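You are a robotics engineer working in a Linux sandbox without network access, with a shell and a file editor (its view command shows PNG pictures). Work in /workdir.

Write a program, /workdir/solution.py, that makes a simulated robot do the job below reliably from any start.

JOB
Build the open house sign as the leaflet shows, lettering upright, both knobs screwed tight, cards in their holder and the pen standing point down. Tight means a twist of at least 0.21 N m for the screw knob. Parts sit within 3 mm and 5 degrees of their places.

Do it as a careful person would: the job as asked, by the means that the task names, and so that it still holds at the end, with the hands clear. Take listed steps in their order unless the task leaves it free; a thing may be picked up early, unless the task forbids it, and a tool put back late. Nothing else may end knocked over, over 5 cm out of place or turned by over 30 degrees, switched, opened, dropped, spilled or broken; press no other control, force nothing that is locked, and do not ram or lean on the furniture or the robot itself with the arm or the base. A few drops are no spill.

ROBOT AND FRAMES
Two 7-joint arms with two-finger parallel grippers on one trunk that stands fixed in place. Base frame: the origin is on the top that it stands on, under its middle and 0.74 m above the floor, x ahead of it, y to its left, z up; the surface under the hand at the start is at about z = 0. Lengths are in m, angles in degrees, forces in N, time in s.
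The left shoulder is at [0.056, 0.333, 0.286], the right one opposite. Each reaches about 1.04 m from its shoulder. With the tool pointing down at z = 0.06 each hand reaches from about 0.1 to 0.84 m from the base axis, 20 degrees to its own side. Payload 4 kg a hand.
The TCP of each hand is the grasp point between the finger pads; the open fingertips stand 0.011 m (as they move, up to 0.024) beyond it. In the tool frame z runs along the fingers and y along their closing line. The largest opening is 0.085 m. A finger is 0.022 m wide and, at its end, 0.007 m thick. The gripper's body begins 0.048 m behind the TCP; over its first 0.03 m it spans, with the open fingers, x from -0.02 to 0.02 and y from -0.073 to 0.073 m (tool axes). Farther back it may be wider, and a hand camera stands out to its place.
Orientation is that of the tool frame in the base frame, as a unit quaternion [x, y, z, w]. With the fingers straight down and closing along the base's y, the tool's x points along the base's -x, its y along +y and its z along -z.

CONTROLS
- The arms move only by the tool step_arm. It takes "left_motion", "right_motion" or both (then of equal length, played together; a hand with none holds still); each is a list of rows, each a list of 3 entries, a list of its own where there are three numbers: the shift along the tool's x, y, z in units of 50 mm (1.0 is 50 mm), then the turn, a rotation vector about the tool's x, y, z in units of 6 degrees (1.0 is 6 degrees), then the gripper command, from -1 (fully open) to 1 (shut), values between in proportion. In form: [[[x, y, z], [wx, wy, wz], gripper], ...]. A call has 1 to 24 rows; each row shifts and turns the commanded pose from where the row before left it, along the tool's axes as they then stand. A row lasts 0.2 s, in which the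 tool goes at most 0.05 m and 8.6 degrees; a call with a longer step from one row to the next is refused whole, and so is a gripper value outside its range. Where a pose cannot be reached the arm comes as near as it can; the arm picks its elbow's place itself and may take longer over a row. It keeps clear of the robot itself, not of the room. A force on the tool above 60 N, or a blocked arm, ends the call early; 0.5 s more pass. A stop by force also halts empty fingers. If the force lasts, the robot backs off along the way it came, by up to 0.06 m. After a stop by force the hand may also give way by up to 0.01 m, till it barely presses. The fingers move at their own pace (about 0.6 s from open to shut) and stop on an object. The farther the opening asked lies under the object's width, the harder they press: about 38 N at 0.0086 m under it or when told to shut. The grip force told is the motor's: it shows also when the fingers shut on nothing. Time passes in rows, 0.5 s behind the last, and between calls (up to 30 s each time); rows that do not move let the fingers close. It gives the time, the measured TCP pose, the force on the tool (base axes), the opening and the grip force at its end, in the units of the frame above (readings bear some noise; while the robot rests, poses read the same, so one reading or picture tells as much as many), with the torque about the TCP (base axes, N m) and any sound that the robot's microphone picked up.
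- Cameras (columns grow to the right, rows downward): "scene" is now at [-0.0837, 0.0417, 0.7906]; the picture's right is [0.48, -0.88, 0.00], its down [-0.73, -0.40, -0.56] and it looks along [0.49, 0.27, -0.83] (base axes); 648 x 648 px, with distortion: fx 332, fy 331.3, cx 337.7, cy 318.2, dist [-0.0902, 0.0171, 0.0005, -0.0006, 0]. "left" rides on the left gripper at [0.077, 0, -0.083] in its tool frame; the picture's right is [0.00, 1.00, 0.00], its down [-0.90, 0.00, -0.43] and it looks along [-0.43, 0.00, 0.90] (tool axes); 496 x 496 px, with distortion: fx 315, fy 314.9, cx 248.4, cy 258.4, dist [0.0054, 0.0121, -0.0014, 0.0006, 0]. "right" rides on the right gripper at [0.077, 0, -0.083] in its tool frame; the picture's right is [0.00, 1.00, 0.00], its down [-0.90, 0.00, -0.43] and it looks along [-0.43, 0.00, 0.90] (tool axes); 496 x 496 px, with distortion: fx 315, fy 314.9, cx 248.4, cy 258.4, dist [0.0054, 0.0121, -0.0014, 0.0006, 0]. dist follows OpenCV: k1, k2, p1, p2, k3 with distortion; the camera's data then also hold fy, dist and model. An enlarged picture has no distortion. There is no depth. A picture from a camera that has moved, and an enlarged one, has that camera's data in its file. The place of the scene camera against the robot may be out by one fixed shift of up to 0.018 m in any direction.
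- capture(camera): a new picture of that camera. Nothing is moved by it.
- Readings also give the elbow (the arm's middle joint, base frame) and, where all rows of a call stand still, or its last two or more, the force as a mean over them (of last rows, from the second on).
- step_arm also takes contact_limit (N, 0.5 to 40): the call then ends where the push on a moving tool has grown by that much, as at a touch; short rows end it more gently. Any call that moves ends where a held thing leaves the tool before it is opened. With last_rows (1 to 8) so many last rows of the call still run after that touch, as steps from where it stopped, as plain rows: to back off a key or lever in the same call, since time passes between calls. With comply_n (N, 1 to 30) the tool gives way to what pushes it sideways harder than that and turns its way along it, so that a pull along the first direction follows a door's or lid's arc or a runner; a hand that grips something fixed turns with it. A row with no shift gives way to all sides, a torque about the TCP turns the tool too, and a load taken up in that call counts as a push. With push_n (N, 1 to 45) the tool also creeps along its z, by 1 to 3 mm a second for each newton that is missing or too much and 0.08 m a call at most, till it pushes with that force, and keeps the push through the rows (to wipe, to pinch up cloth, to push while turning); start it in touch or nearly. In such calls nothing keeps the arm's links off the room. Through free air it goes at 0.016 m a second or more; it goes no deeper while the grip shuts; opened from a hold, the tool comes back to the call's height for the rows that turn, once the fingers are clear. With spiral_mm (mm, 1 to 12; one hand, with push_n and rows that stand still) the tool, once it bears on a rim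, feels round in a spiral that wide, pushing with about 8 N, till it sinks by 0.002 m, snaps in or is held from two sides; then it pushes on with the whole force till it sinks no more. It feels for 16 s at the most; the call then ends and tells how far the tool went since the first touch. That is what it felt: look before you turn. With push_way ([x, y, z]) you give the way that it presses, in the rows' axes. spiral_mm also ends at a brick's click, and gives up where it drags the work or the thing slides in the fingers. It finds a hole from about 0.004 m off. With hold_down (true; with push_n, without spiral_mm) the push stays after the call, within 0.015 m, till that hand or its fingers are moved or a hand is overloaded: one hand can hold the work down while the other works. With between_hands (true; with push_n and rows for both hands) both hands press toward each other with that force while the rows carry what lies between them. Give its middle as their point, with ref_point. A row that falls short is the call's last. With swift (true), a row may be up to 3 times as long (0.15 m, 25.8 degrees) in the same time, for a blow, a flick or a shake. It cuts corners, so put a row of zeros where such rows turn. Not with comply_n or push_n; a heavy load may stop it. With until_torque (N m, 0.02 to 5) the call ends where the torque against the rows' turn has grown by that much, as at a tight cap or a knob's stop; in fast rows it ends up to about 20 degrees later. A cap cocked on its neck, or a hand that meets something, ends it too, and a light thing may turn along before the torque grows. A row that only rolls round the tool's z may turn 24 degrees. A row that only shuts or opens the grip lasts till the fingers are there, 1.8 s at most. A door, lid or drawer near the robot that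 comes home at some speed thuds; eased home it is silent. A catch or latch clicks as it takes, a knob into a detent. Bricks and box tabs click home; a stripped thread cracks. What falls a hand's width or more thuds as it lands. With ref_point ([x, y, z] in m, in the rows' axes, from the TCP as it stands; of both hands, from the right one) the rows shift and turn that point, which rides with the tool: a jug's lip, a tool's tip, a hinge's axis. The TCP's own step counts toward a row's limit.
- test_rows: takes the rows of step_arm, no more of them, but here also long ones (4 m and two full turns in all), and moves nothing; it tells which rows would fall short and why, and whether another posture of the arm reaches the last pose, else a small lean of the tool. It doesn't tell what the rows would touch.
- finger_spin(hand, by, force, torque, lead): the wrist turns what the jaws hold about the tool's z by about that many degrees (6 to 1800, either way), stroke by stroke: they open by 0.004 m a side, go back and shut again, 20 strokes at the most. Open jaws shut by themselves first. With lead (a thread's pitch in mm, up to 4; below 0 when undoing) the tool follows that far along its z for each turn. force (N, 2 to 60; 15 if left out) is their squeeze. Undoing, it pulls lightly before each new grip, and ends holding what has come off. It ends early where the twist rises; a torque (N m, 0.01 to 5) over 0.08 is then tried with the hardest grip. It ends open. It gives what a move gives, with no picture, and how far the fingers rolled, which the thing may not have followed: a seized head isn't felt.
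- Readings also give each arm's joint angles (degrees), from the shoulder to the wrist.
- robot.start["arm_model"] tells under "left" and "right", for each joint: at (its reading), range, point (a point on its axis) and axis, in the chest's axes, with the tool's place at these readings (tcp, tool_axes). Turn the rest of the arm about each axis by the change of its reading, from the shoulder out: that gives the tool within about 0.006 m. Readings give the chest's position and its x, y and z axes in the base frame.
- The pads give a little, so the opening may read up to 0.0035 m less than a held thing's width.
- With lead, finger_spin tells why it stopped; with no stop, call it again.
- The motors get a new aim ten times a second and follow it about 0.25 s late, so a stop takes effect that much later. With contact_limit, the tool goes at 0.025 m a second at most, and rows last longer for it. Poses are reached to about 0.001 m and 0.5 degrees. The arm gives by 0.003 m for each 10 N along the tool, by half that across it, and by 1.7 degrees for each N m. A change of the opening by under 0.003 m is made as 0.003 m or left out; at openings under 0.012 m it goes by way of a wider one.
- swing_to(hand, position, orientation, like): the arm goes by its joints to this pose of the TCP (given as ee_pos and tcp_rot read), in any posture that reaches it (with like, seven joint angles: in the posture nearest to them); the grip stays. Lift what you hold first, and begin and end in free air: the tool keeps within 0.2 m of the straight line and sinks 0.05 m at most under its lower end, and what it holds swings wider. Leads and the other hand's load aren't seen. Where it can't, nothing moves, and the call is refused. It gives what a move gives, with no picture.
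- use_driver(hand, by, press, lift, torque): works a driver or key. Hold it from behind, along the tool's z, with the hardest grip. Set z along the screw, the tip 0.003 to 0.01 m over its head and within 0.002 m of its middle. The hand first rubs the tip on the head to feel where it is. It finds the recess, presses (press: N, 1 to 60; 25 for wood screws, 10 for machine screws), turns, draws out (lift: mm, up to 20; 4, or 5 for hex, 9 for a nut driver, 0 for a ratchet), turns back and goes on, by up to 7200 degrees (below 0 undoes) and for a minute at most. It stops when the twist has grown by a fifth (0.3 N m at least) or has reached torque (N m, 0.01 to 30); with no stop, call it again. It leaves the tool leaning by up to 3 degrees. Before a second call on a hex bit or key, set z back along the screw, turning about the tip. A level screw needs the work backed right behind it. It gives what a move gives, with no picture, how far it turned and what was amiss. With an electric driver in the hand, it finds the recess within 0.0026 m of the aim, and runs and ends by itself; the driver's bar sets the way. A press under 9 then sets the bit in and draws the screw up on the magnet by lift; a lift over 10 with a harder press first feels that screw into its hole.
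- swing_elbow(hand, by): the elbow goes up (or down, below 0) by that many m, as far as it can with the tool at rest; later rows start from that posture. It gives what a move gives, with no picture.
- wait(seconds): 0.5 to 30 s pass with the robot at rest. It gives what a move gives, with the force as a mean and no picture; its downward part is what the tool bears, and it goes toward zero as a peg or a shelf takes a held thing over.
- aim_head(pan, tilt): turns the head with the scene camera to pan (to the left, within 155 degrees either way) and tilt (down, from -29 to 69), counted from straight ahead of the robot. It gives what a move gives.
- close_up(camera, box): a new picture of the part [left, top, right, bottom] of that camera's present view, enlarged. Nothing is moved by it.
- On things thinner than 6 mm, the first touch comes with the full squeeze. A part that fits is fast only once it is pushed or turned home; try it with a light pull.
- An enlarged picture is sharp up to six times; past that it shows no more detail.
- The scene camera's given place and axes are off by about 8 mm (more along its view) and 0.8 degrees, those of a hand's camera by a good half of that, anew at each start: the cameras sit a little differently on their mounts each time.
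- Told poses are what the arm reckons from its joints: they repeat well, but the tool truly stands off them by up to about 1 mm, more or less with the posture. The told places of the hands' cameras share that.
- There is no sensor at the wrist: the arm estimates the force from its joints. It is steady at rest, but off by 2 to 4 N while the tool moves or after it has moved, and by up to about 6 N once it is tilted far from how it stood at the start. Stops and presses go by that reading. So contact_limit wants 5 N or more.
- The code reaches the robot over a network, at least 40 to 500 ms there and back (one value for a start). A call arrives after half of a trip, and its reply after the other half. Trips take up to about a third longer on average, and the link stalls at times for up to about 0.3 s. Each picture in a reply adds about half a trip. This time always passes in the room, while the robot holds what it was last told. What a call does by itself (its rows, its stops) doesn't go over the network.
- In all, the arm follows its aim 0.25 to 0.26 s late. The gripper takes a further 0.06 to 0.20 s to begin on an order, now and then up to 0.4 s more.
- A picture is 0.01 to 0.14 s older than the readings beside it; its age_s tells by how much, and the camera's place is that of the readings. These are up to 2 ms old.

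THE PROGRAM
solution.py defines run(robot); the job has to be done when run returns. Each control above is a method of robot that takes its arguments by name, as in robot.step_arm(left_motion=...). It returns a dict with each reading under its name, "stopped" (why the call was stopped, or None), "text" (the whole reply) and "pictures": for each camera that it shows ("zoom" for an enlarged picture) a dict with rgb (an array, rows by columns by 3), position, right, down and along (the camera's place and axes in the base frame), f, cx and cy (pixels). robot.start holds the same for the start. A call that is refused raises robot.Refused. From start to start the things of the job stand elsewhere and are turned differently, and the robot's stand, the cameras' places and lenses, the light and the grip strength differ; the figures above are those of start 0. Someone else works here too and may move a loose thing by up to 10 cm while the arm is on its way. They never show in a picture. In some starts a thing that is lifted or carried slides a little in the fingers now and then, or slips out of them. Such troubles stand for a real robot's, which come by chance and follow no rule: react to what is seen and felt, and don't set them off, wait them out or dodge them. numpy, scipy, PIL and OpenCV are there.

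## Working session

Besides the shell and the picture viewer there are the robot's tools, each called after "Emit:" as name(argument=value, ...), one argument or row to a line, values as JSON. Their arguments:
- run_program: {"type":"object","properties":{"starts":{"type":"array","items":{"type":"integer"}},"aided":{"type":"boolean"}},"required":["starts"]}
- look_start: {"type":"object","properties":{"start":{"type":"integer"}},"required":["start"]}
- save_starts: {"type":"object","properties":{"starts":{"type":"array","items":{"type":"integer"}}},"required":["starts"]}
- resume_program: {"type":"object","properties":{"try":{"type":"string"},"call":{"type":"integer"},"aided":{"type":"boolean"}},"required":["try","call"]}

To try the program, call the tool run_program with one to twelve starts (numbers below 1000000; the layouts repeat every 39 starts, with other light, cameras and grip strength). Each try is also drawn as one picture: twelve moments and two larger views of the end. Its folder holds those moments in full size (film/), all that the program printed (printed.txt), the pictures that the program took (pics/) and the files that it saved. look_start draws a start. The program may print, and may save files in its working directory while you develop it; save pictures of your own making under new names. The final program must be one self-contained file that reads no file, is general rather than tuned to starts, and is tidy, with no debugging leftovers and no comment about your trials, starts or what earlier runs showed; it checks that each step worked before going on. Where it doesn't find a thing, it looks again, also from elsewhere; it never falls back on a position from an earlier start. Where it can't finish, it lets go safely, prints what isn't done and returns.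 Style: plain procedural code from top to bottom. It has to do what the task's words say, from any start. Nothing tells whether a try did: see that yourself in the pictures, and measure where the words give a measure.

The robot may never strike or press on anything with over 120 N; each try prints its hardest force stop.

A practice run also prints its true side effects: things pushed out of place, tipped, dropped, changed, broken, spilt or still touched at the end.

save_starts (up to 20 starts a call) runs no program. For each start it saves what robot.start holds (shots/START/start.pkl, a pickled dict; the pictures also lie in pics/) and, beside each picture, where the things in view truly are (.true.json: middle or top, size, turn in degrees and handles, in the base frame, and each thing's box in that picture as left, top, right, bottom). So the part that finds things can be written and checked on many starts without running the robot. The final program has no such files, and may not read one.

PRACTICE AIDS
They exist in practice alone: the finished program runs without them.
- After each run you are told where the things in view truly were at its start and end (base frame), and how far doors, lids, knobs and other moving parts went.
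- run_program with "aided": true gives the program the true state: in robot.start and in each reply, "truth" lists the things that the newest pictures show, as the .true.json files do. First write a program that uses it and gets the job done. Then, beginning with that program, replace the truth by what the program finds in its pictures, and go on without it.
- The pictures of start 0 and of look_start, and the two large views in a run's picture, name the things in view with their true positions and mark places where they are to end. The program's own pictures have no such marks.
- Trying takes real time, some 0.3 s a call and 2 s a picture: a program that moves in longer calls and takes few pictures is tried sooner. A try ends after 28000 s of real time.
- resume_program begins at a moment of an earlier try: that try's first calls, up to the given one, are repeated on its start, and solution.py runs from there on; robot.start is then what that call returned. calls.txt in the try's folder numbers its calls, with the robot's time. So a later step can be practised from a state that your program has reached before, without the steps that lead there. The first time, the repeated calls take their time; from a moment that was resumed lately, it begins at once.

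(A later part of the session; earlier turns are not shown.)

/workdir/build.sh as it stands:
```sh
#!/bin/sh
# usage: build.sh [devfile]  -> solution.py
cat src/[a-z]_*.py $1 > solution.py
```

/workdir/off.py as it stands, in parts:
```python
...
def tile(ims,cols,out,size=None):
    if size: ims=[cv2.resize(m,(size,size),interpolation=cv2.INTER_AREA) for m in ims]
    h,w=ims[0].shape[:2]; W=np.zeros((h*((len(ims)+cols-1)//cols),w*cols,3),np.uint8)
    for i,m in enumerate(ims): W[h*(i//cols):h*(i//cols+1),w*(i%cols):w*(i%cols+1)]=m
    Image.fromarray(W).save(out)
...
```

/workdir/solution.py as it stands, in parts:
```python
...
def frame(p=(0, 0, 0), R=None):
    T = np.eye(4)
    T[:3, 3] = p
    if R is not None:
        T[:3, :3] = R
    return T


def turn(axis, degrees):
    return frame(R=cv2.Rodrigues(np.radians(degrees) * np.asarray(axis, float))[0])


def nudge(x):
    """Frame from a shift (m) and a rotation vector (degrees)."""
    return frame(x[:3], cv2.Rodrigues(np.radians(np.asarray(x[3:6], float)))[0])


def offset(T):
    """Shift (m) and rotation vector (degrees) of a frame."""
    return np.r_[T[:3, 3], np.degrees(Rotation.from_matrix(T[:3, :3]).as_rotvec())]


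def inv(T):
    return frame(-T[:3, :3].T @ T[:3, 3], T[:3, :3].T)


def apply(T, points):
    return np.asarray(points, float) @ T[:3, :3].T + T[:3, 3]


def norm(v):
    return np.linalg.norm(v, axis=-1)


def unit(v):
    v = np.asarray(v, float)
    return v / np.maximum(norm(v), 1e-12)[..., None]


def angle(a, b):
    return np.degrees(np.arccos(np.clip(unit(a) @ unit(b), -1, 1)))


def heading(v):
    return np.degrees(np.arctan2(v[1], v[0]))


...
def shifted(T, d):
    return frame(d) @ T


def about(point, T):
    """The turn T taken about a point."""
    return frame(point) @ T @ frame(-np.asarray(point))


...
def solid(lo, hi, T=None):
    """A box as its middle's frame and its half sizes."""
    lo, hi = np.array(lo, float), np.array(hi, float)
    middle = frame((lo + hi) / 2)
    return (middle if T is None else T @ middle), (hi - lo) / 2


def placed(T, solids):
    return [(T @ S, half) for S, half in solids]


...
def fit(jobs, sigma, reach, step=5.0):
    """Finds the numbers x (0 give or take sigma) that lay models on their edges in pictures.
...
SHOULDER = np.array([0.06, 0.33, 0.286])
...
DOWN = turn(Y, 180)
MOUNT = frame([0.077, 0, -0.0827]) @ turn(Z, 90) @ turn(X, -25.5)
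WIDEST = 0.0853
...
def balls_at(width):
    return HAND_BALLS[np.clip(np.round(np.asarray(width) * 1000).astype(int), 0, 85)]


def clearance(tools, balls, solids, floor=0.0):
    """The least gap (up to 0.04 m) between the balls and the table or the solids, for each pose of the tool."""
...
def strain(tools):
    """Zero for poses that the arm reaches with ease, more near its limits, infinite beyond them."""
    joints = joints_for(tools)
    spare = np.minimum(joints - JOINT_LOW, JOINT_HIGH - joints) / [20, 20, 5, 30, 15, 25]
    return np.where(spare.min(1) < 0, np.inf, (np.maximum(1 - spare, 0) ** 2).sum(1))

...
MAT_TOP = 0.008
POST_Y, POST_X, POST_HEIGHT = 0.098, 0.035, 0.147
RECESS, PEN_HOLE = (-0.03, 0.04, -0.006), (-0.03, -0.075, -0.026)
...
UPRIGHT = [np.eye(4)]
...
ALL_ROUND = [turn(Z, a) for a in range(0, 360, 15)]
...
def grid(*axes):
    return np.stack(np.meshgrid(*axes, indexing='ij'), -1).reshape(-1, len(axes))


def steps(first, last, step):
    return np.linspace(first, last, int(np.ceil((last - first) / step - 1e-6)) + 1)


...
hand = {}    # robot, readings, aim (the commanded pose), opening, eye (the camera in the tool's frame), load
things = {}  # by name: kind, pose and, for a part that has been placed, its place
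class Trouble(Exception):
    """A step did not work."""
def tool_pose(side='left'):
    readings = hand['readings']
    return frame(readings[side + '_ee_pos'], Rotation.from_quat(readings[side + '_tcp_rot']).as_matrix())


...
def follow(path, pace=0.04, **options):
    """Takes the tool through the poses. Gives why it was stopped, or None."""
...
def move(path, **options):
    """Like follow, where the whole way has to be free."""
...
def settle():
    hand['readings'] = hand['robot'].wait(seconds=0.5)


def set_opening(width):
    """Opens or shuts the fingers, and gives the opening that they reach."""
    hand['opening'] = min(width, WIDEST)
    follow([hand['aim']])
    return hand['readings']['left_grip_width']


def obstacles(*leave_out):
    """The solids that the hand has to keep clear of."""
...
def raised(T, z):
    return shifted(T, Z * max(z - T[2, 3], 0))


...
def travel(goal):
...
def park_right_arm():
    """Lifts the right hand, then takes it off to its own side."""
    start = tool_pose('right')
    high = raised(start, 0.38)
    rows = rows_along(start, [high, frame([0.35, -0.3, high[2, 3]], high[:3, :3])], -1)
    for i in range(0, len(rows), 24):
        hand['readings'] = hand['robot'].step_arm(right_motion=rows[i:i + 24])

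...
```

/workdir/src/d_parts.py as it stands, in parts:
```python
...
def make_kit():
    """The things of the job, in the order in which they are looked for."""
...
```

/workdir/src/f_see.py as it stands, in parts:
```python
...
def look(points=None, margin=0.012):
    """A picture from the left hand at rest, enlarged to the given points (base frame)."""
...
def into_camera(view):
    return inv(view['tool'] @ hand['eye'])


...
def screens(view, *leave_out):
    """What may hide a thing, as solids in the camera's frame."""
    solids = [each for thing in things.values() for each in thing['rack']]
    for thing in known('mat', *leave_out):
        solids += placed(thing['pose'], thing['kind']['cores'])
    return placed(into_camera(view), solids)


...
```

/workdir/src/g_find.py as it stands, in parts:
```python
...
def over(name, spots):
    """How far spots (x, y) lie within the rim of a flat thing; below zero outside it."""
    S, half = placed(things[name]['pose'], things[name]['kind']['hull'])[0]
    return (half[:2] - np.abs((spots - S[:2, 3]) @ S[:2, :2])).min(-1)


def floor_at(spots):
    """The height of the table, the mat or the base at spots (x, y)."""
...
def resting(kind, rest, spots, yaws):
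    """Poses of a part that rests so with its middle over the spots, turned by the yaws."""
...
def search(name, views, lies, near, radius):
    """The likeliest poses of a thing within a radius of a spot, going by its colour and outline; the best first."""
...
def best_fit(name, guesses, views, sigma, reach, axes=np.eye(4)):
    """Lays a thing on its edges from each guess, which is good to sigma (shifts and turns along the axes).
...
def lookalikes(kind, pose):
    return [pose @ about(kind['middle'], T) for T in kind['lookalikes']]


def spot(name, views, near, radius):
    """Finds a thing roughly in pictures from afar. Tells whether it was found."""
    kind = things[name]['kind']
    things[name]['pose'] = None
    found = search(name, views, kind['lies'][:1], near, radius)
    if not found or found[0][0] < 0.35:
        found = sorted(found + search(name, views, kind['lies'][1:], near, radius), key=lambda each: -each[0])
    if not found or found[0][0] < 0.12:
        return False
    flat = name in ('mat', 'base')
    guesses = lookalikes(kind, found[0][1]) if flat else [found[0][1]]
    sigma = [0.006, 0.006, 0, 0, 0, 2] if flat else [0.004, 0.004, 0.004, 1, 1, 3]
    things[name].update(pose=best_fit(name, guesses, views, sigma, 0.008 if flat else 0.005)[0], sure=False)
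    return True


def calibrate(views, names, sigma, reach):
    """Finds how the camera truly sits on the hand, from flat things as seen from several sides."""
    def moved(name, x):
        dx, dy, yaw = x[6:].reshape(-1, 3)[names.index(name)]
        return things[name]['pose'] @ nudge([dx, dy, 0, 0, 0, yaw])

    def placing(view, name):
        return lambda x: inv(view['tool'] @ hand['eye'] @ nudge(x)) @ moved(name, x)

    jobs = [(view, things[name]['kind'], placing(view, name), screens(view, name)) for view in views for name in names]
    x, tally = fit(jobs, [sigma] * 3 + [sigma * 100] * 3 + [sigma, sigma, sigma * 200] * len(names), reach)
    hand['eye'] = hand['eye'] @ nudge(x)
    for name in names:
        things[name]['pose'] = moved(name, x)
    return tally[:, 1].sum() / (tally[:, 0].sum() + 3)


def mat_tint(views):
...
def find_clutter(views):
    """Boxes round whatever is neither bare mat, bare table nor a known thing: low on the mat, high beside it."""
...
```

```bash
cd /workdir && python - <<'E'
s=open('src/g_find.py').read()
a=s.index("    flat = name in ('mat', 'base')"); b=s.index("def calibrate(")
s=s[:a]+'''    guesses, sigma = [found[0][1]], [0.004, 0.004, 0.004, 1, 1, 3]
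    if name in ('mat', 'base'):
        sigma = [0.005, 0.005, 0, 0, 0, 2]
        guesses = [shifted(guess, shift) for guess in lookalikes(kind, found[0][1])
                   for shift in grid([-0.005, 0, 0.005], [-0.005, 0, 0.005], [0])]
    things[name].update(pose=best_fit(name, guesses, views, sigma, 0.005)[0], sure=False)
    return True


'''+s[b:]
open('src/g_find.py','w').write(s)
E
cat > src/h_plan.py <<'E'

# ---------------------------------------------------------------- choosing grasps and places

PICK_PLAY, RELEASE_PLAY, REGRASP_COST = 0.02, 0.009, 8.0


def make_place(pose, entry=0.0, hosts=(), aside=(0, 0, 0), cost=0.0, axial=False):
    """A pose for a part. entry: how deep it sinks into its hosts; aside: a step out from under an overhang."""
    way = [0 * Z, (entry + 0.008) * Z]
    if any(aside):
        way.append(way[-1] + 0.01 * Z + aside)
    return dict(pose=pose, entry=entry, hosts=hosts, way=np.array(way), cost=cost, axial=axial)


def tool_costs(tools, widths, place, play, solids):
    """What it costs to have the hand at these poses, and to come and go there; infinite where it cannot be."""
    costs = 0.7 * (1 - tools[:, 2, 2] ** 2) / tools[:, 2, 2] ** 2 + 6 * tools[:, 2, 1] ** 2
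    way = np.vstack([place['way'], place['way'][-1] + 0.1 * Z])
    for shift in way:
        costs += strain(shifted(tools, shift)) * (1 if shift[2] == 0 else 0.3)
    gaps = np.where(costs < np.inf, 0.04, 0)
    stops = [(way[0], 0)] + [(shift, play) for a, b in zip(way, way[1:])
                             for shift in np.linspace(a, b, 1 + int(np.ceil(norm(b - a) / 0.02)), endpoint=False)]
    for shift, wider in stops:
        live = gaps > 0.001
        if live.any():
            gaps[live] = np.minimum(gaps[live], clearance(shifted(tools[live], shift), balls_at(widths[live] + wider), solids))
    return np.where(gaps > 0.001, costs + (np.maximum(0.008 - gaps, 0) / 0.0025) ** 2, np.inf)


def place_costs(name, place, play, grasps, widths):
    """The cost of each grasp with the part at the place, and the tool's pose for it."""
    twins = np.array(things[name]['kind']['twins'])
    tools = place['pose'] @ twins[:, None] @ grasps
    costs = np.full(tools.shape[:2], np.inf)
    fair = (tools[..., 2, 2] < (-0.999 if place['axial'] else -0.45)) & (np.abs(tools[..., 2, 1]) < 0.5)
    if place['axial']:
        fair &= norm(grasps[:, :2, 3]) < 0.0015
    if fair.any():
        tools[..., 3, 3] = 1
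        costs[fair] = tool_costs(tools[fair], np.broadcast_to(widths, fair.shape)[fair], place, play, obstacles(name))
        costs[fair] += norm(tools[fair][:, :3, 0] - hand['aim'][:3, 0]) * 0.4
    best = np.argmin(costs, 0)
    return costs.min(0) + place['cost'], tools[best, np.arange(len(grasps))]


def free_spots(name, count=2):
    """Level spots with room for a part and a hand, away from where the sign is built."""
    radius = norm(things[name]['kind']['hull'][0][1])
    centre = things['mat']['pose'][:2, 3]
    spots = grid(steps(-0.25, 0.25, 0.015), steps(-0.47, 0.47, 0.015)) + centre
    within = over('mat', spots)
    spots = spots[(np.abs(within) > radius + 0.005) & (within > -0.11)]
    tools = np.array([frame([*at, z + 0.025]) @ turn(Z, heading(at - SHOULDER[:2]) + 180) @ DOWN
                      for at, z in zip(spots, floor_at(spots))])
    solids = [(S, half) for S, half in obstacles(name) if S[2, 3] + half[2] > MAT_TOP + 0.001]
    solids.append(solid([-0.065, -0.125, 0], [0.065, 0.125, 0.2], things['base']['pose']))
    room = clearance(tools, np.array([[0, 0, 0.01, radius + 0.005], [0, 0, -0.12, 0.09]]), solids, -1)
    merit = room - 0.02 * strain(tools) - 0.03 * norm(spots - things['base']['pose'][:2, 3])
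    chosen = []
    while len(chosen) < count and merit.max() > -0.5:
        chosen.append(spots[np.argmax(merit)])
        merit[norm(spots - chosen[-1]) < 0.1] = -1
    return chosen


def resting_places(name, rests):
    kind, places = things[name]['kind'], []
    for at in free_spots(name):
        for rest in rests:
            yaws = np.arange(0, 360 / len(kind['twins']) if rest[2, 2] > 0.99 else 360, 30.0)
            places += [make_place(pose) for pose in resting(kind, rest, np.tile(at, (len(yaws), 1)), yaws)]
    return places


def whence(name, goals):
    """The place from which a part is to be taken."""
    thing = things[name]
    near = min(goals, key=lambda goal: norm(goal['pose'][:3, 3] - thing['pose'][:3, 3]))
    if near['hosts'] and norm(near['pose'][:2, 3] - thing['pose'][:2, 3]) < 0.015:
        sunk = max(near['pose'][2, 3] + near['entry'] - thing['pose'][2, 3], 0)
        return make_place(thing['pose'], sunk + 0.004, aside=(near['way'][-1] - near['way'][1]) * [1, 1, 0])
    return make_place(thing['pose'], 0.035)


def plan_move(name, goals, onward):
    """Chooses a grasp and where to put the part: at a goal, or at a rest from which the goal is in reach.

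    onward keeps what has been worked out about the goals and rests from call to call."""
    kind = things[name]['kind']
    grasps = kind['grasps'], kind['widths']
    if not onward:
        onward.update(places=list(goals), costs=[place_costs(name, goal, RELEASE_PLAY, *grasps)[0] for goal in goals])
    start = whence(name, goals)
    costs, tools = place_costs(name, start, PICK_PLAY, *grasps)
    costs += kind['costs'] + things[name]['doubts']
    if np.min(costs + onward['costs']) > 3 * REGRASP_COST and len(onward['places']) == len(goals) and kind['rests']:
        rests = resting_places(name, kind['rests'])
        at_rest = np.array([place_costs(name, rest, PICK_PLAY, *grasps)[0] for rest in rests])
        best = np.min(onward['costs'], 0)
        for _ in range(3):
            by_rest = at_rest + (at_rest + kind['costs'] + best).min(1, keepdims=True) + REGRASP_COST
            best = np.minimum(best, by_rest.min(0))
        onward['places'] += rests
        onward['costs'] += list(by_rest)
    totals = costs + onward['costs']
    place, grasp = np.unravel_index(np.argmin(totals), totals.shape)
    if totals[place, grasp] == np.inf:
        raise Trouble('there is no way to grip the ' + name)
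    return dict(tool=tools[grasp], grasp=grasp, start=start, place=onward['places'][place], cost=totals[place, grasp])


def place_for_load(places):
    """The best of the places for the part as it sits in the hand, with its pose there; None if none will do."""
    name, within = hand['load']
    width = np.array([hand['readings']['left_grip_width']])
    options = [place_costs(name, place, RELEASE_PLAY, inv(within)[None], width) + (place,) for place in places]
    cost, tool, place = min(options, key=lambda option: option[0][0])
    return dict(place, pose=tool[0] @ within) if cost[0] < np.inf else None
E
cat > src/i_job.py <<'E'

# ---------------------------------------------------------------- looking closely

def camera_over(spot, height, yaw):
    """The tool's pose with the camera looking straight down at a spot."""
    return frame([*spot[:2], height]) @ turn(Z, yaw) @ DOWN @ turn(Z, 90) @ inv(MOUNT)


def look_from(tool, points=None):
    travel(tool)
    settle()
    return look(points)


def look_around(round_number):
    """Pictures of the whole work area in front of the left arm; each round from other places."""
    turn_by, radius = [(0, 0.36), (20, 0.3), (-20, 0.42)][round_number % 3]
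    views = []
    for bearing, yaw in ((50, -90), (3, 180), (-50, 90)):
        spot = SHOULDER + apply(turn(Z, bearing + turn_by), (radius + 0.04 * (bearing != 3)) * X)
        views.append(look_from(camera_over(spot, 0.55, yaw + turn_by)))
    return views


def body_points(name, pose=None):
    return apply(things[name]['pose'] if pose is None else pose, things[name]['kind']['skin'])


def survey():
    """Finds the mat, the base, the camera's true place on the hand, the parts and whatever else stands about."""
    for round_number in range(3):
        views = look_around(round_number)
        hand.update(eye=MOUNT, tint=None, blur=0.005)
        things['base']['pose'] = None
        if not spot('mat', views, SHOULDER + 0.3 * X, 0.3):
            continue
        hand['tint'] = mat_tint(views)
        calibrate([dict(view, image=view['tint'][..., :2].copy(), faint=0.1) for view in views], ['mat'], 0.007, 0.03)
        if spot('base', views, things['mat']['pose'][:3, 3], 0.35) and calibrate(views, ['mat', 'base'], 0.003, 0.005) > 0.6:
            break
    else:
        raise Trouble('the mat and the base were not found')
    base = things['base']['pose']
    for name in list(things)[2:]:
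        spot(name, views, things['mat']['pose'][:3, 3], 0.5)
        note_rack(name)
    facing = heading(base[:3, 0])
    near = [look_from(camera_over(base[:3, 3], 0.29, facing + yaw), body_points('base')) for yaw in (90, 180, -90)]
    calibrate(near + views, ['base'], 0.003, 0.004)
    calibrate(near + views, ['base'], 0.002, 0.001)
    hand['blur'] = 0.0015
    for name in list(things)[2:]:
        if things[name]['pose'] is None:
            find_again(name)
    clutter[:] = find_clutter(views)


def note_rack(name):
    """A part that stands upright and was never moved stands in its rack, if its kind has one."""
    thing = things[name]
    if thing['kind']['rack'] and not thing['moved'] and thing['pose'] is not None and thing['pose'][2, 2] > 0.99:
        if name.endswith(('strip', 'panel')) and thing['pose'][:3, 0] @ things['base']['pose'][:3, 0] < 0:
            thing['pose'] = thing['pose'] @ turn(Z, 180)
        thing['rack'] = placed(thing['pose'], thing['kind']['rack'])
        thing['home'] = make_place(thing['pose'], max(S[2, 3] + half[2] for S, half in thing['rack']) - body_points(name)[:, 2].min())


def find_again(name):
    """Looks for a thing that is not where it was thought to be: there from above, then everywhere."""
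    last = things[name]['pose']
    things[name]['pose'] = None
    if last is not None:
        at = apply(last, things[name]['kind']['middle'])
        out = at[:2] - SHOULDER[:2]
        view = look_from(camera_over(SHOULDER[:2] + unit(out) * max(norm(out), 0.3), 0.45, heading(out) + 180))
        if spot(name, [view], at, 0.2):
            return
    for round_number in range(3):
        if spot(name, look_around(round_number), things['mat']['pose'][:3, 3], 0.55):
            return
    raise Trouble('the %s was not found' % name)


def inspect(name):
    """Measures a thing from where the hand is now. Tells whether it was seen."""
    thing = things[name]
    kind, expected = thing['kind'], thing['pose']
    settle()
    view = look(body_points(name), 0.012 if thing['sure'] else 0.03)
    share = paint = 0
    if thing['sure']:
        pose, share, paint = best_fit(name, [expected], [view], [0.002] * 3 + [2] * 3, 0.003)
    if share < 0.7 or paint < 0.3:
        found = search(name, [view], kind['lies'], apply(expected, kind['middle']), 0.04)
        starts = [expected] + [pose for score, pose in found[:2] if score > 0.6 * found[0][0]]
        starts = starts[len(starts) > 1 and len(kind['lookalikes']) > 10:][:1 if len(kind['lookalikes']) > 10 else 3]
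        guesses = [guess for start in starts for guess in lookalikes(kind, start)]
        pose, share, paint = best_fit(name, guesses, [view], [0.004] * 3 + [6] * 3, 0.005)
        pose, share, paint = best_fit(name, [pose], [view], [0.003] * 3 + [4] * 3, 0.002)
    if share < 0.5 or paint < 0.25:
        return False
    thing.update(pose=pose, sure=True)
    note_rack(name)
    return True


def measure_load(hosts=()):
    """Measures how the part sits in the fingers, and gives the shift by which its hosts look to be off."""
    name, within = hand['load']
    thing = things[name]
    settle()
    check_load()
    thing['pose'] = tool_pose() @ within
    view = look(body_points(name), 0.022)
    tool, sigma = view['tool'], [0.002, 0.0004, 0.002, 0.4, 2, 0.4]
    pose, share, _ = best_fit(name, [tool @ within], [view], sigma, 0.003, tool)
    if share < 0.7:
        slips = [nudge([x, 0, z, 0, a, 0]) for x, z, a in grid([-0.006, 0, 0.006], [0, 0.006, 0.012], [-16, -8, 0, 8, 16])]
        pose, share, _ = best_fit(name, [tool @ slip @ within for slip in slips], [view], sigma, 0.004, tool)
    if share < 0.45:
        raise Trouble('the %s is not seen in the hand' % name)
    thing['pose'] = pose
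    hand['load'] = name, inv(tool) @ pose
    jobs = [(view, things[host]['kind'], lambda x, T=things[host]['pose']: into_camera(view) @ shifted(T, x),
             screens(view, host)) for host in hosts]
    shift, tally = fit(jobs, [0.001, 0.001, 0], 0.002)
    return shift if tally[:, 1].sum() > 0.5 * tally[:, 0].sum() else np.zeros(3)


# ---------------------------------------------------------------- taking and placing

def check_load():
    name = hand['load'][0]
    if abs(hand['readings']['left_grip_width'] - things[name]['width']) > 0.0035:
        raise Trouble('the %s is not rightly in the fingers' % name)


def hover_over(name, tool, width):
    """The tool's pose raised until the fingers are well above a part."""
    lowest = apply(tool, balls_at(width)[:, :3])[:, 2].min()
    return shifted(tool, Z * (body_points(name)[:, 2].max() + 0.028 - lowest))


def take(name, goals):
    """Goes over a part, measures it, grips it and lifts it. Gives the place where it is to go."""
    thing, onward, seen = things[name], {}, False
    if thing['pose'] is None:
        find_again(name)
    for _ in range(6):
        plan = plan_move(name, goals, onward)
        width = thing['kind']['widths'][plan['grasp']]
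        hover = hover_over(name, plan['tool'], width)
        hover = raised(shifted(hover, plan['start']['way'][-1] * [1, 1, 0]), plan['tool'][2, 3] + plan['start']['way'][-1, 2])
        off = offset(inv(hand['aim']) @ hover)
        if seen and norm(off[:3]) < 0.025 and norm(off[3:]) < 16:
            break
        hand['opening'] = min(width + PICK_PLAY, WIDEST)
        travel(hover)
        seen = inspect(name)
        if not seen:
            find_again(name)
    else:
        raise Trouble('the %s could not be measured' % name)
    thing['doubts'] = thing['doubts'] + 2.0 * (norm((thing['kind']['grasps'] - thing['kind']['grasps'][plan['grasp']]).reshape(-1, 16)) < 0.3)
    hand['opening'] = min(width + PICK_PLAY, WIDEST)
    way = [shifted(plan['tool'], shift) for shift in plan['start']['way']]
    move([hover] + way[:1:-1])
    stopped = follow(way[1::-1], contact_limit=10)
    if norm(hand['aim'][:3, 3] - plan['tool'][:3, 3]) > 0.002:
        thing['sure'] = False
        raise Trouble('the fingers met something on the way to the %s: %s' % (name, stopped))
    thing.update(width=width, moved=True)
    hand['load'] = name, inv(plan['tool']) @ thing['pose']
    set_opening(0)
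    check_load()
    move(way[1:], pace=0.015)
    return plan['place']


def holding_at(pose):
    return pose @ inv(hand['load'][1])


def lower_into(place, shift):
    """Lowers the part to its seat. Gives how far short of the seat it stopped."""
    seat = shifted(place['pose'], shift)
    if place['entry'] > 0.04:
        if follow([holding_at(shifted(seat, Z * (place['entry'] - 0.036)))], contact_limit=7):
            return place['entry']
        before = hand['load'][1]
        measure_load()
        if norm(offset(inv(before) @ hand['load'][1])[3:]) > 2:
            return place['entry']
    follow([holding_at(shifted(seat, -0.003 * Z))], contact_limit=7)
    return (tool_pose() @ hand['load'][1])[2, 3] - seat[2, 3]


def put(name, place):
    """Carries the part to a place, lines it up, lowers it and lets go."""
    way = place['way']
    travel(holding_at(shifted(place['pose'], way[-1] + 0.006 * Z)))
    if len(way) > 2:
        move([holding_at(shifted(place['pose'], way[1] + 0.006 * Z))], pace=0.015)
    for attempt, feel in enumerate([(0, 0, 0), (0, 0, 0), (0, 0.001, 0), (0, -0.001, 0), (0.001, 0, 0), (-0.001, 0, 0)]):
        shift = measure_load(place['hosts']) + feel
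        if place_for_load([place]) is None:
            raise Trouble('the %s has slipped too far in the fingers' % name)
        above = holding_at(shifted(place['pose'], shift + way[1] - 0.004 * Z))
        move([raised(above, hand['aim'][2, 3]), above], pace=0.01)
        settle()
        shift[:2] += np.clip((above[:3, 3] - tool_pose()[:3, 3])[:2], -0.002, 0.002)
        short = lower_into(place, shift)
        check_load()
        if short < (0.003 if place['entry'] < 0.01 else 0.3 * min(place['entry'], 0.02)) or not place['entry']:
            return
        move([raised(hand['aim'], above[2, 3] + 0.008)], pace=0.015)
    raise Trouble('the %s does not go in' % name)


def let_go(place):
    """Opens the fingers and leaves along the place's way."""
    name, within = hand['load']
    things[name].update(pose=tool_pose() @ within, sure=True)
    set_opening(things[name]['width'] + RELEASE_PLAY)
    hand['load'] = None
    way = [shifted(hand['aim'], shift) for shift in place['way'][1:]]
    top = hover_over(name, way[-1], things[name]['width'])[2, 3]
    move(way + [raised(way[-1], top)], pace=0.02)


def screw_tight(name):
    """Turns the knob down on its stud until the twist is enough."""
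    for _ in range(4):
        hand['readings'] = hand['robot'].finger_spin(hand='left', by=1800, force=20, torque=0.28, lead=1.25)
        hand['aim'] = tool_pose()
        if hand['readings']['stopped']:
            break


def in_place(name, goals):
    """The goal at which a part sits, or None."""
    kind, pose = things[name]['kind'], things[name]['pose']
    for goal in goals:
        for twin in kind['twins']:
            there = goal['pose'] @ twin
            turned = angle(pose[:3, 2], there[:3, 2]) if kind['twins'] is ALL_ROUND else norm(offset(inv(there) @ pose)[3:])
            if norm(apply(pose, kind['middle']) - apply(there, kind['middle'])) < 0.0028 and turned < 4:
                return goal
    return None


def recover(name):
    """After a trouble: lets go of a part that is not rightly held, and gets the hand out into free air."""
    settle()
    hand['aim'] = tool_pose()
    if hand['load'] and abs(hand['readings']['left_grip_width'] - things[name]['width']) > 0.0035:
        things[name].update(pose=tool_pose() @ hand['load'][1], sure=False)
        hand['load'] = None
        set_opening(max(hand['readings']['left_grip_width'], things[name]['width']) + RELEASE_PLAY)
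    follow([shifted(hand['aim'], 0.04 * Z)], pace=0.015, contact_limit=15)


def bring(name, goals, done):
    """Brings a part to one of the goals, by way of rests if need be, until done() says so."""
    thing = things[name]
    for _ in range(9):
        try:
            if hand['load']:
                fallback = [thing['home']] if 'home' in thing else resting_places(name, thing['kind']['rests'])
                place = place_for_load(fallback)
            else:
                wanted = take(name, goals)
                measure_load()
                place = place_for_load([wanted]) or place_for_load(goals)
            if place is None:
                raise Trouble('the %s cannot be put down as it is held' % name)
            put(name, place)
            if place['axial']:
                screw_tight(name)
            let_go(place)
            if not inspect(name):
                find_again(name)
            elif done():
                return
        except Trouble as trouble:
            print('%s; trying again' % trouble)
            recover(name)
    raise Trouble('the %s is not in its place' % name)


# ---------------------------------------------------------------- the job

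def goals_for(name):
    """Where a part belongs, going by the parts that are already in the sign."""
    base = things['base']['pose']
    posts = ('first post', 'second post')
    if name in posts:
        seats = [base @ frame([POST_X, -POST_Y, 0]), base @ frame([POST_X, POST_Y, 0]) @ turn(Z, 180)]
        other = things[posts[name == posts[0]]]['pose']
        return [make_place(seat, 0.017, ['base']) for seat in seats if norm(seat[:3, 3] - other[:3, 3]) > 0.02]
    tops = [apply(things[post]['pose'], POST_HEIGHT * Z) for post in posts]
    if name.endswith('knob'):
        other = things['second knob' if name == 'first knob' else 'first knob']['pose']
        return [make_place(frame([*top[:2], base[2, 3] + POST_HEIGHT + 0.01]), 0.01, [post, 'rail'], axial=True)
                for post, top in zip(posts, tops) if norm(top - other[:3, 3]) > 0.03]
    if name == 'pen':
        return [make_place(base @ frame(PEN_HOLE), 0.026, ['base'])]
    if name in ('holder', 'cards'):
        seat, entry, host = base @ frame(RECESS), 0.006, 'base'
        if name == 'cards':
            holder = things['holder']['pose']
            seat, entry, host = frame([*apply(holder, 0.028 * Z)[:2], seat[2, 3] + 0.003], base[:3, :3]), 0.025, 'holder'
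        return [make_place(seat @ turn(Y, -lean), entry, [host], -0.02 * base[:3, 0], 0.2 * lean ** 2)
                for lean in (0, 2.5, 5)]
    height = {'green strip': 0, 'red panel': 0.03, 'blue strip': 0.116, 'rail': POST_HEIGHT}[name]
    line = (tops[1] - tops[0]) * np.sign((tops[1] - tops[0]) @ base[:3, 1])
    seat = frame([*np.mean(tops, 0)[:2], base[2, 3] + height]) @ turn(Z, heading(line) - 90)
    return [make_place(seat, POST_HEIGHT + 0.02 - height, posts)]


def run(robot):
    hand.update(robot=robot, readings=robot.start, opening=WIDEST, load=None, eye=MOUNT, tint=None, blur=0.005)
    hand['aim'] = tool_pose()
    things.update({name: dict(kind=kind, pose=None, rack=[], sure=False, moved=False, doubts=0.0)
                   for name, kind in make_kit().items()})
    order = ['first post', 'second post', 'green strip', 'red panel', 'blue strip', 'rail',
             'first knob', 'second knob', 'holder', 'cards', 'pen']
    try:
        park_right_arm()
        move([raised(hand['aim'], 0.42)])
        survey()
        for name in ('first knob', 'second knob'):
            bring(name, resting_places(name, UPRIGHT), lambda: things[name]['pose'][2, 2] > 0.98)
        while order:
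            goals = goals_for(order[0])
            bring(order[0], goals, lambda: in_place(order[0], goals))
            order.pop(0)
    except Trouble as trouble:
        print('Stopped: %s. Not in place: %s.' % (trouble, ', '.join(order)))
    follow([raised(hand['aim'], 0.38)], contact_limit=20)
E
cat > dev.py <<'E'

# ================= development hooks
import pickle, time, os, traceback
OUT=open('log.txt','w'); np.set_printoptions(precision=2,suppress=True,linewidth=220)
DEV=dict(calls=0,truth=[],n=0,pics=0)
TRUE={'first post':'grooved post','second post':'grooved post','green strip':'green sign strip','red panel':'red sign panel','blue strip':'blue sign strip','rail':'cap rail','first knob':'screw knob','second knob':'screw knob','holder':'card holder','cards':'business card pack','pen':'guest pen','base':'sign base'}
def say(*a): print('%3d %5.1f'%(DEV['calls'],hand['readings']['t']),*a,file=OUT,flush=True)
def brief(name,pose):
    k=things[name]['kind']; m=apply(pose,k['middle']+([0,0,0.0015] if 'post' in name else 0))
    s='(%.4f %.4f %.4f y%.1f t%.1f)'%(*m,heading(pose[:3,1]),angle(pose[:3,2],Z))
    c=[t for t in DEV['truth'] if t['name']==TRUE.get(name)]
    if c:
        t=min(c,key=lambda t:norm(m-t['centre'])); s+=' err%s T[y%g t%g]'%(((m-t['centre'])*1e3).round(1),t['yaw'],t['tilt'])
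    return s
def mm(T): return (offset(T)*[1e3,1e3,1e3,1,1,1]).round(1)
class Spy:
    def __init__(s,r): s.r=r; s.start=r.start; s.Refused=r.Refused
    def __getattr__(s,k):
        def f(**a):
            try: out=getattr(s.r,k)(**a)
            except s.r.Refused as e: DEV['calls']+=1; say('REFUSED',k,e); raise
            DEV['calls']+=1
            if out.get('truth'): DEV['truth']=out['truth']
            if k=='close_up': DEV['pics']+=1
            if out.get('stopped'): say('   stop:',k,out['stopped'][:110],'F',out.get('left_wrist_force'),'w',out.get('left_grip_width'))
            if k=='finger_spin': say('   spin:',[l for l in out['text'].split('\n') if not l.startswith(('right','chest','head','left_j','left_el','left_tcp'))])
            if k=='swing_to': say('   swing',hand['readings']['left_joint angles'],'->',out['left_joint angles'])
            snd=[v for kk,v in out.items() if 'sound' in kk or 'heard' in kk]
            if snd: say('   SOUND',snd)
            return out
        return f
def hook(name,after=None,before=None):
    f=globals()[name]
    def g(*a,**k):
        if before: before(*a,**k)
        t=time.process_time()
        try: r=f(*a,**k)
        except Trouble as e:
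            if not getattr(e,'said',0): say('TROUBLE in',name,':',e); e.said=1
            raise
        DEV['dt']=time.process_time()-t
        if after: after(r,*a,**k)
        return r
    globals()[name]=g
_make_view=make_view
def make_view(picture,width):
    v=_make_view(picture,width); v['id']=DEV['calls']; v['width']=width; return v
def state():
    return dict(things={n:{k:v for k,v in t.items() if k!='kind'} for n,t in things.items()},clutter=list(clutter),hand={k:v for k,v in hand.items() if k not in('robot','readings')},width=hand['readings']['left_grip_width'],truth=DEV['truth'],call=DEV['calls'])
REC=[]
def fit_after(r,name,guesses,views,sigma,reach,axes=None):
    if len(views)==1: say('   fit',name,'pic',views[0]['id'],'n',len(guesses),'share %.2f paint %.2f'%r[1:],brief(name,r[0]),'%.1fs'%DEV['dt'])
    REC.append(dict(state(),what='fit',name=name,result=r,guesses=guesses,views=[(v['id'],v['width']) for v in views],sigma=sigma,reach=reach,axes=axes))
hook('best_fit',fit_after)
hook('spot',lambda r,name,*a:say('spot',name,r and brief(name,things[name]['pose']),'%.1fs'%DEV['dt']))
hook('calibrate',lambda r,*a:say('calibrate %.2f'%r,mm(inv(MOUNT)@hand['eye']),brief('base',things['base']['pose']) if things['base']['pose'] is not None else ''))
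def tl(T): return '(%.3f %.3f %.3f lean %.0f cam %.0f)'%(*T[:3,3],angle(T[:3,2],-Z),heading(T[:3,0]))
def plan_after(r,name,goals,onward):
    say('plan',name,'cost %.1f'%r['cost'],'tool',tl(r['tool']),'grasp',mm(things[name]['kind']['grasps'][r['grasp']])[:3],'to',r['place']['pose'][:3,3].round(3).tolist(),'t%.0f'%angle(r['place']['pose'][:3,2],Z),'%.1fs'%DEV['dt'])
hook('plan_move',plan_after,lambda name,goals,onward:REC.append(dict(state(),what='plan',name=name,goals=goals)))
def ml_before(*a): DEV['within']=hand['load'][1]
hook('measure_load',lambda r,*a:say('load moved',mm(hand['load'][1]@inv(DEV['within'])),'host shift',(r*1e3).round(1),'w',hand['readings']['left_grip_width']),ml_before)
hook('lower_into',lambda r,*a:say('lowered short %.1f'%(r*1e3),tl(tool_pose()),'F',hand['readings']['left_wrist_force']))
hook('bring',None,lambda name,*a:say('=== bring',name))
hook('set_opening',lambda r,w:say('grip %.3f -> %.4f'%(w,r),hand['readings']['left_finger_force']))
hook('in_place',lambda r,name,goals:say('in place' if r else 'NOT IN PLACE',name,mm(inv(min(goals,key=lambda g:norm(g['pose'][:3,3]-things[name]['pose'][:3,3]))['pose'])@things[name]['pose'])))
for _n in ('take','put','move','route','find_again','inspect'): hook(_n)
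_run=run
def run(robot):
    try: _run(Spy(robot))
    except Exception: traceback.print_exc(file=OUT); OUT.flush(); raise
    finally: pickle.dump(REC,open('rec.pkl','wb')); say('END cpu %.0f pics %d'%(time.process_time(),DEV['pics']))
E
./build.sh dev.py && python -c "import ast;ast.parse(open('solution.py').read())"
```

```text
(no output)
```

Emit:
run_program(
  starts=[7],
  aided=true,
)

```text
start 7: the program ran to its end; ended at 50 s after 18 calls; force stops 0; side effects: none; picture: runs/009_start7/film.png
truly, at the start (base frame, m): grooved post middle [0.455, 0.69, 0.101], turned -90.0 degrees; grooved post middle [0.455, 0.6, 0.101], turned 90.0 degrees; green sign strip middle [0.325, 0.645, 0.023], turned -90.0 degrees; red sign panel middle [0.39, 0.645, 0.051], turned -90.0 degrees; blue sign strip middle [0.26, 0.645, 0.023], turned -90.0 degrees; cap rail middle [0.43, 0.39, 0.025], turned -90.0 degrees; card holder middle [0.207, 0.004, 0.014], turned 148.0 degrees; business card pack middle [0.34, 0.105, 0.034], turned -90.0 degrees; guest pen middle [0.425, 0.155, 0.072], turned -90.0 degrees; screw knob middle [0.229, 0.169, 0.023], turned -148.0 degrees; screw knob middle [0.44, 0.237, 0.023], turned 60.0 degrees; studio microphone middle [0.45, -0.188, 0.069], turned -90.0 degrees; sign parts board middle [0.355, 0.39, 0.017], turned -90.0 degrees; white lead middle [0.362, -0.203, 0.003]; sign leaflet middle [0.614, 0.402, 0.133], turned -91.0 degrees; sign base middle [0.295, 0.39, 0.021], turned -90.0 degrees
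truly, at the end (base frame, m): grooved post middle [0.455, 0.69, 0.101], turned -90.0 degrees; grooved post middle [0.455, 0.6, 0.101], turned 90.0 degrees; green sign strip middle [0.325, 0.645, 0.023], turned -90.0 degrees; red sign panel middle [0.39, 0.645, 0.051], turned -90.0 degrees; blue sign strip middle [0.26, 0.645, 0.023], turned -90.0 degrees; cap rail middle [0.43, 0.39, 0.025], turned -90.0 degrees; card holder middle [0.207, 0.004, 0.014], turned 148.0 degrees; business card pack middle [0.34, 0.105, 0.034], turned -90.0 degrees; guest pen middle [0.425, 0.155, 0.072], turned -90.0 degrees; screw knob middle [0.229, 0.169, 0.023], turned -148.0 degrees; screw knob middle [0.44, 0.237, 0.023], turned 60.0 degrees; sign base middle [0.295, 0.39, 0.021], turned -90.0 degrees; desk camera middle [0.45, -0.313, 0.051], turned -90.0 degrees; white plug middle [0.345, -0.322, 0.006], turned 180.0 degrees; white plug middle [0.379, -0.322, 0.006], turned -180.0 degrees; blue plug middle [0.313, -0.322, 0.006], turned 180.0 degrees
Stopped: the arm fell short of its aim. Not in place: first post, second post, green strip, red panel, blue strip, rail, first knob, second knob, holder, cards, pen.
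```

```bash
cd /workdir && ls && wc -l src/* dev.py && cat runs/009_start7/log.txt
```

```text
a.png
b.png
build.sh
c.png
dev.py
devsurvey.py
m1.py
m2.py
m3.py
m4.py
m5.py
mont.py
off.py
pics
runs
shots
solution.py
src
start0
t1.py
t2.py
t3.py
t4.py
tab.py
  137 src/a_geom.py
  102 src/b_fit.py
  104 src/c_arm.py
  183 src/d_parts.py
  136 src/e_move.py
   99 src/f_see.py
  197 src/g_find.py
  119 src/h_plan.py
  340 src/i_job.py
   72 dev.py
 1489 total
  4   9.0    swing [-15.7, -3.4, 12.2, 90.5, 23.2, 80.9, -63.5] -> [-15.7, -3.3, 12.2, 90.3, 23.2, 81.1, -63.5]
 12  23.2 spot mat (0.3544 0.3895 0.0040 y-89.8 t0.0) 0.6s
 12  23.2 calibrate 0.59 [-0.6 -1.3 -5.  -0.1  0.3 -0.3] 
 12  23.2 spot base (0.2957 0.3911 0.0210 y90.2 t0.0) 0.8s
 12  23.2 calibrate 0.86 [-0.4 -1.1 -3.4 -0.2  0.2 -0.4] (0.2954 0.3907 0.0210 y90.2 t0.0)
 12  23.2 spot leaflet (0.5965 0.3971 0.1310 y90.6 t30.9) 0.4s
 12  23.2 spot rail (0.4309 0.3913 0.0273 y-89.9 t0.2) err[0.9 1.3 2.3] T[y-90 t0] 0.4s
 12  23.2 spot first post (0.4557 0.6029 0.0993 y94.6 t0.1) err[ 0.7  2.9 -1.7] T[y90 t0] 0.8s
 12  23.2 spot second post (0.4548 0.6916 0.1002 y177.5 t0.2) err[-0.2  1.6 -0.8] T[y-90 t0] 0.8s
 12  23.2 spot red panel (0.3898 0.6459 0.0502 y-89.7 t0.3) err[-0.2  0.9 -0.8] T[y-90 t0] 0.2s
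 12  23.2 spot green strip (0.3237 0.6443 0.0241 y89.9 t0.2) err[-1.3 -0.7  1.1] T[y-90 t0] 0.4s
 12  23.2 spot blue strip (0.2602 0.6421 0.0236 y90.3 t0.7) err[ 0.2 -2.9  0.6] T[y-90 t0] 0.4s
 12  23.2 spot pen (0.4262 0.1557 0.0723 y88.3 t0.1) err[1.2 0.7 0.3] T[y-90 t0] 0.5s
 12  23.2 spot first knob (0.2317 0.1670 0.0270 y75.0 t0.0) err[ 2.7 -2.   4. ] T[y-148 t90] 0.1s
 12  23.2 spot second knob (0.4384 0.2378 0.0276 y90.0 t0.0) err[-1.6  0.8  4.6] T[y60 t90] 0.1s
 12  23.2 spot holder (0.0053 0.0145 0.0488 y-36.7 t90.0) err[-201.7   10.5   34.8] T[y148 t0] 0.9s
 12  23.2 spot cards (0.3413 0.1056 0.0348 y89.7 t0.1) err[1.3 0.6 0.8] T[y-90 t0] 0.3s
 14  34.2    swing [-17.9, 16.7, 32.9, 122.5, -27.2, 66.9, 157.2] -> [-43.2, 15.4, 1.5, 121.5, -20.6, 63.1, 147.2]
 17  41.5 TROUBLE in move : the arm fell short of its aim
 18  50.0 END cpu 8 pics 4
```

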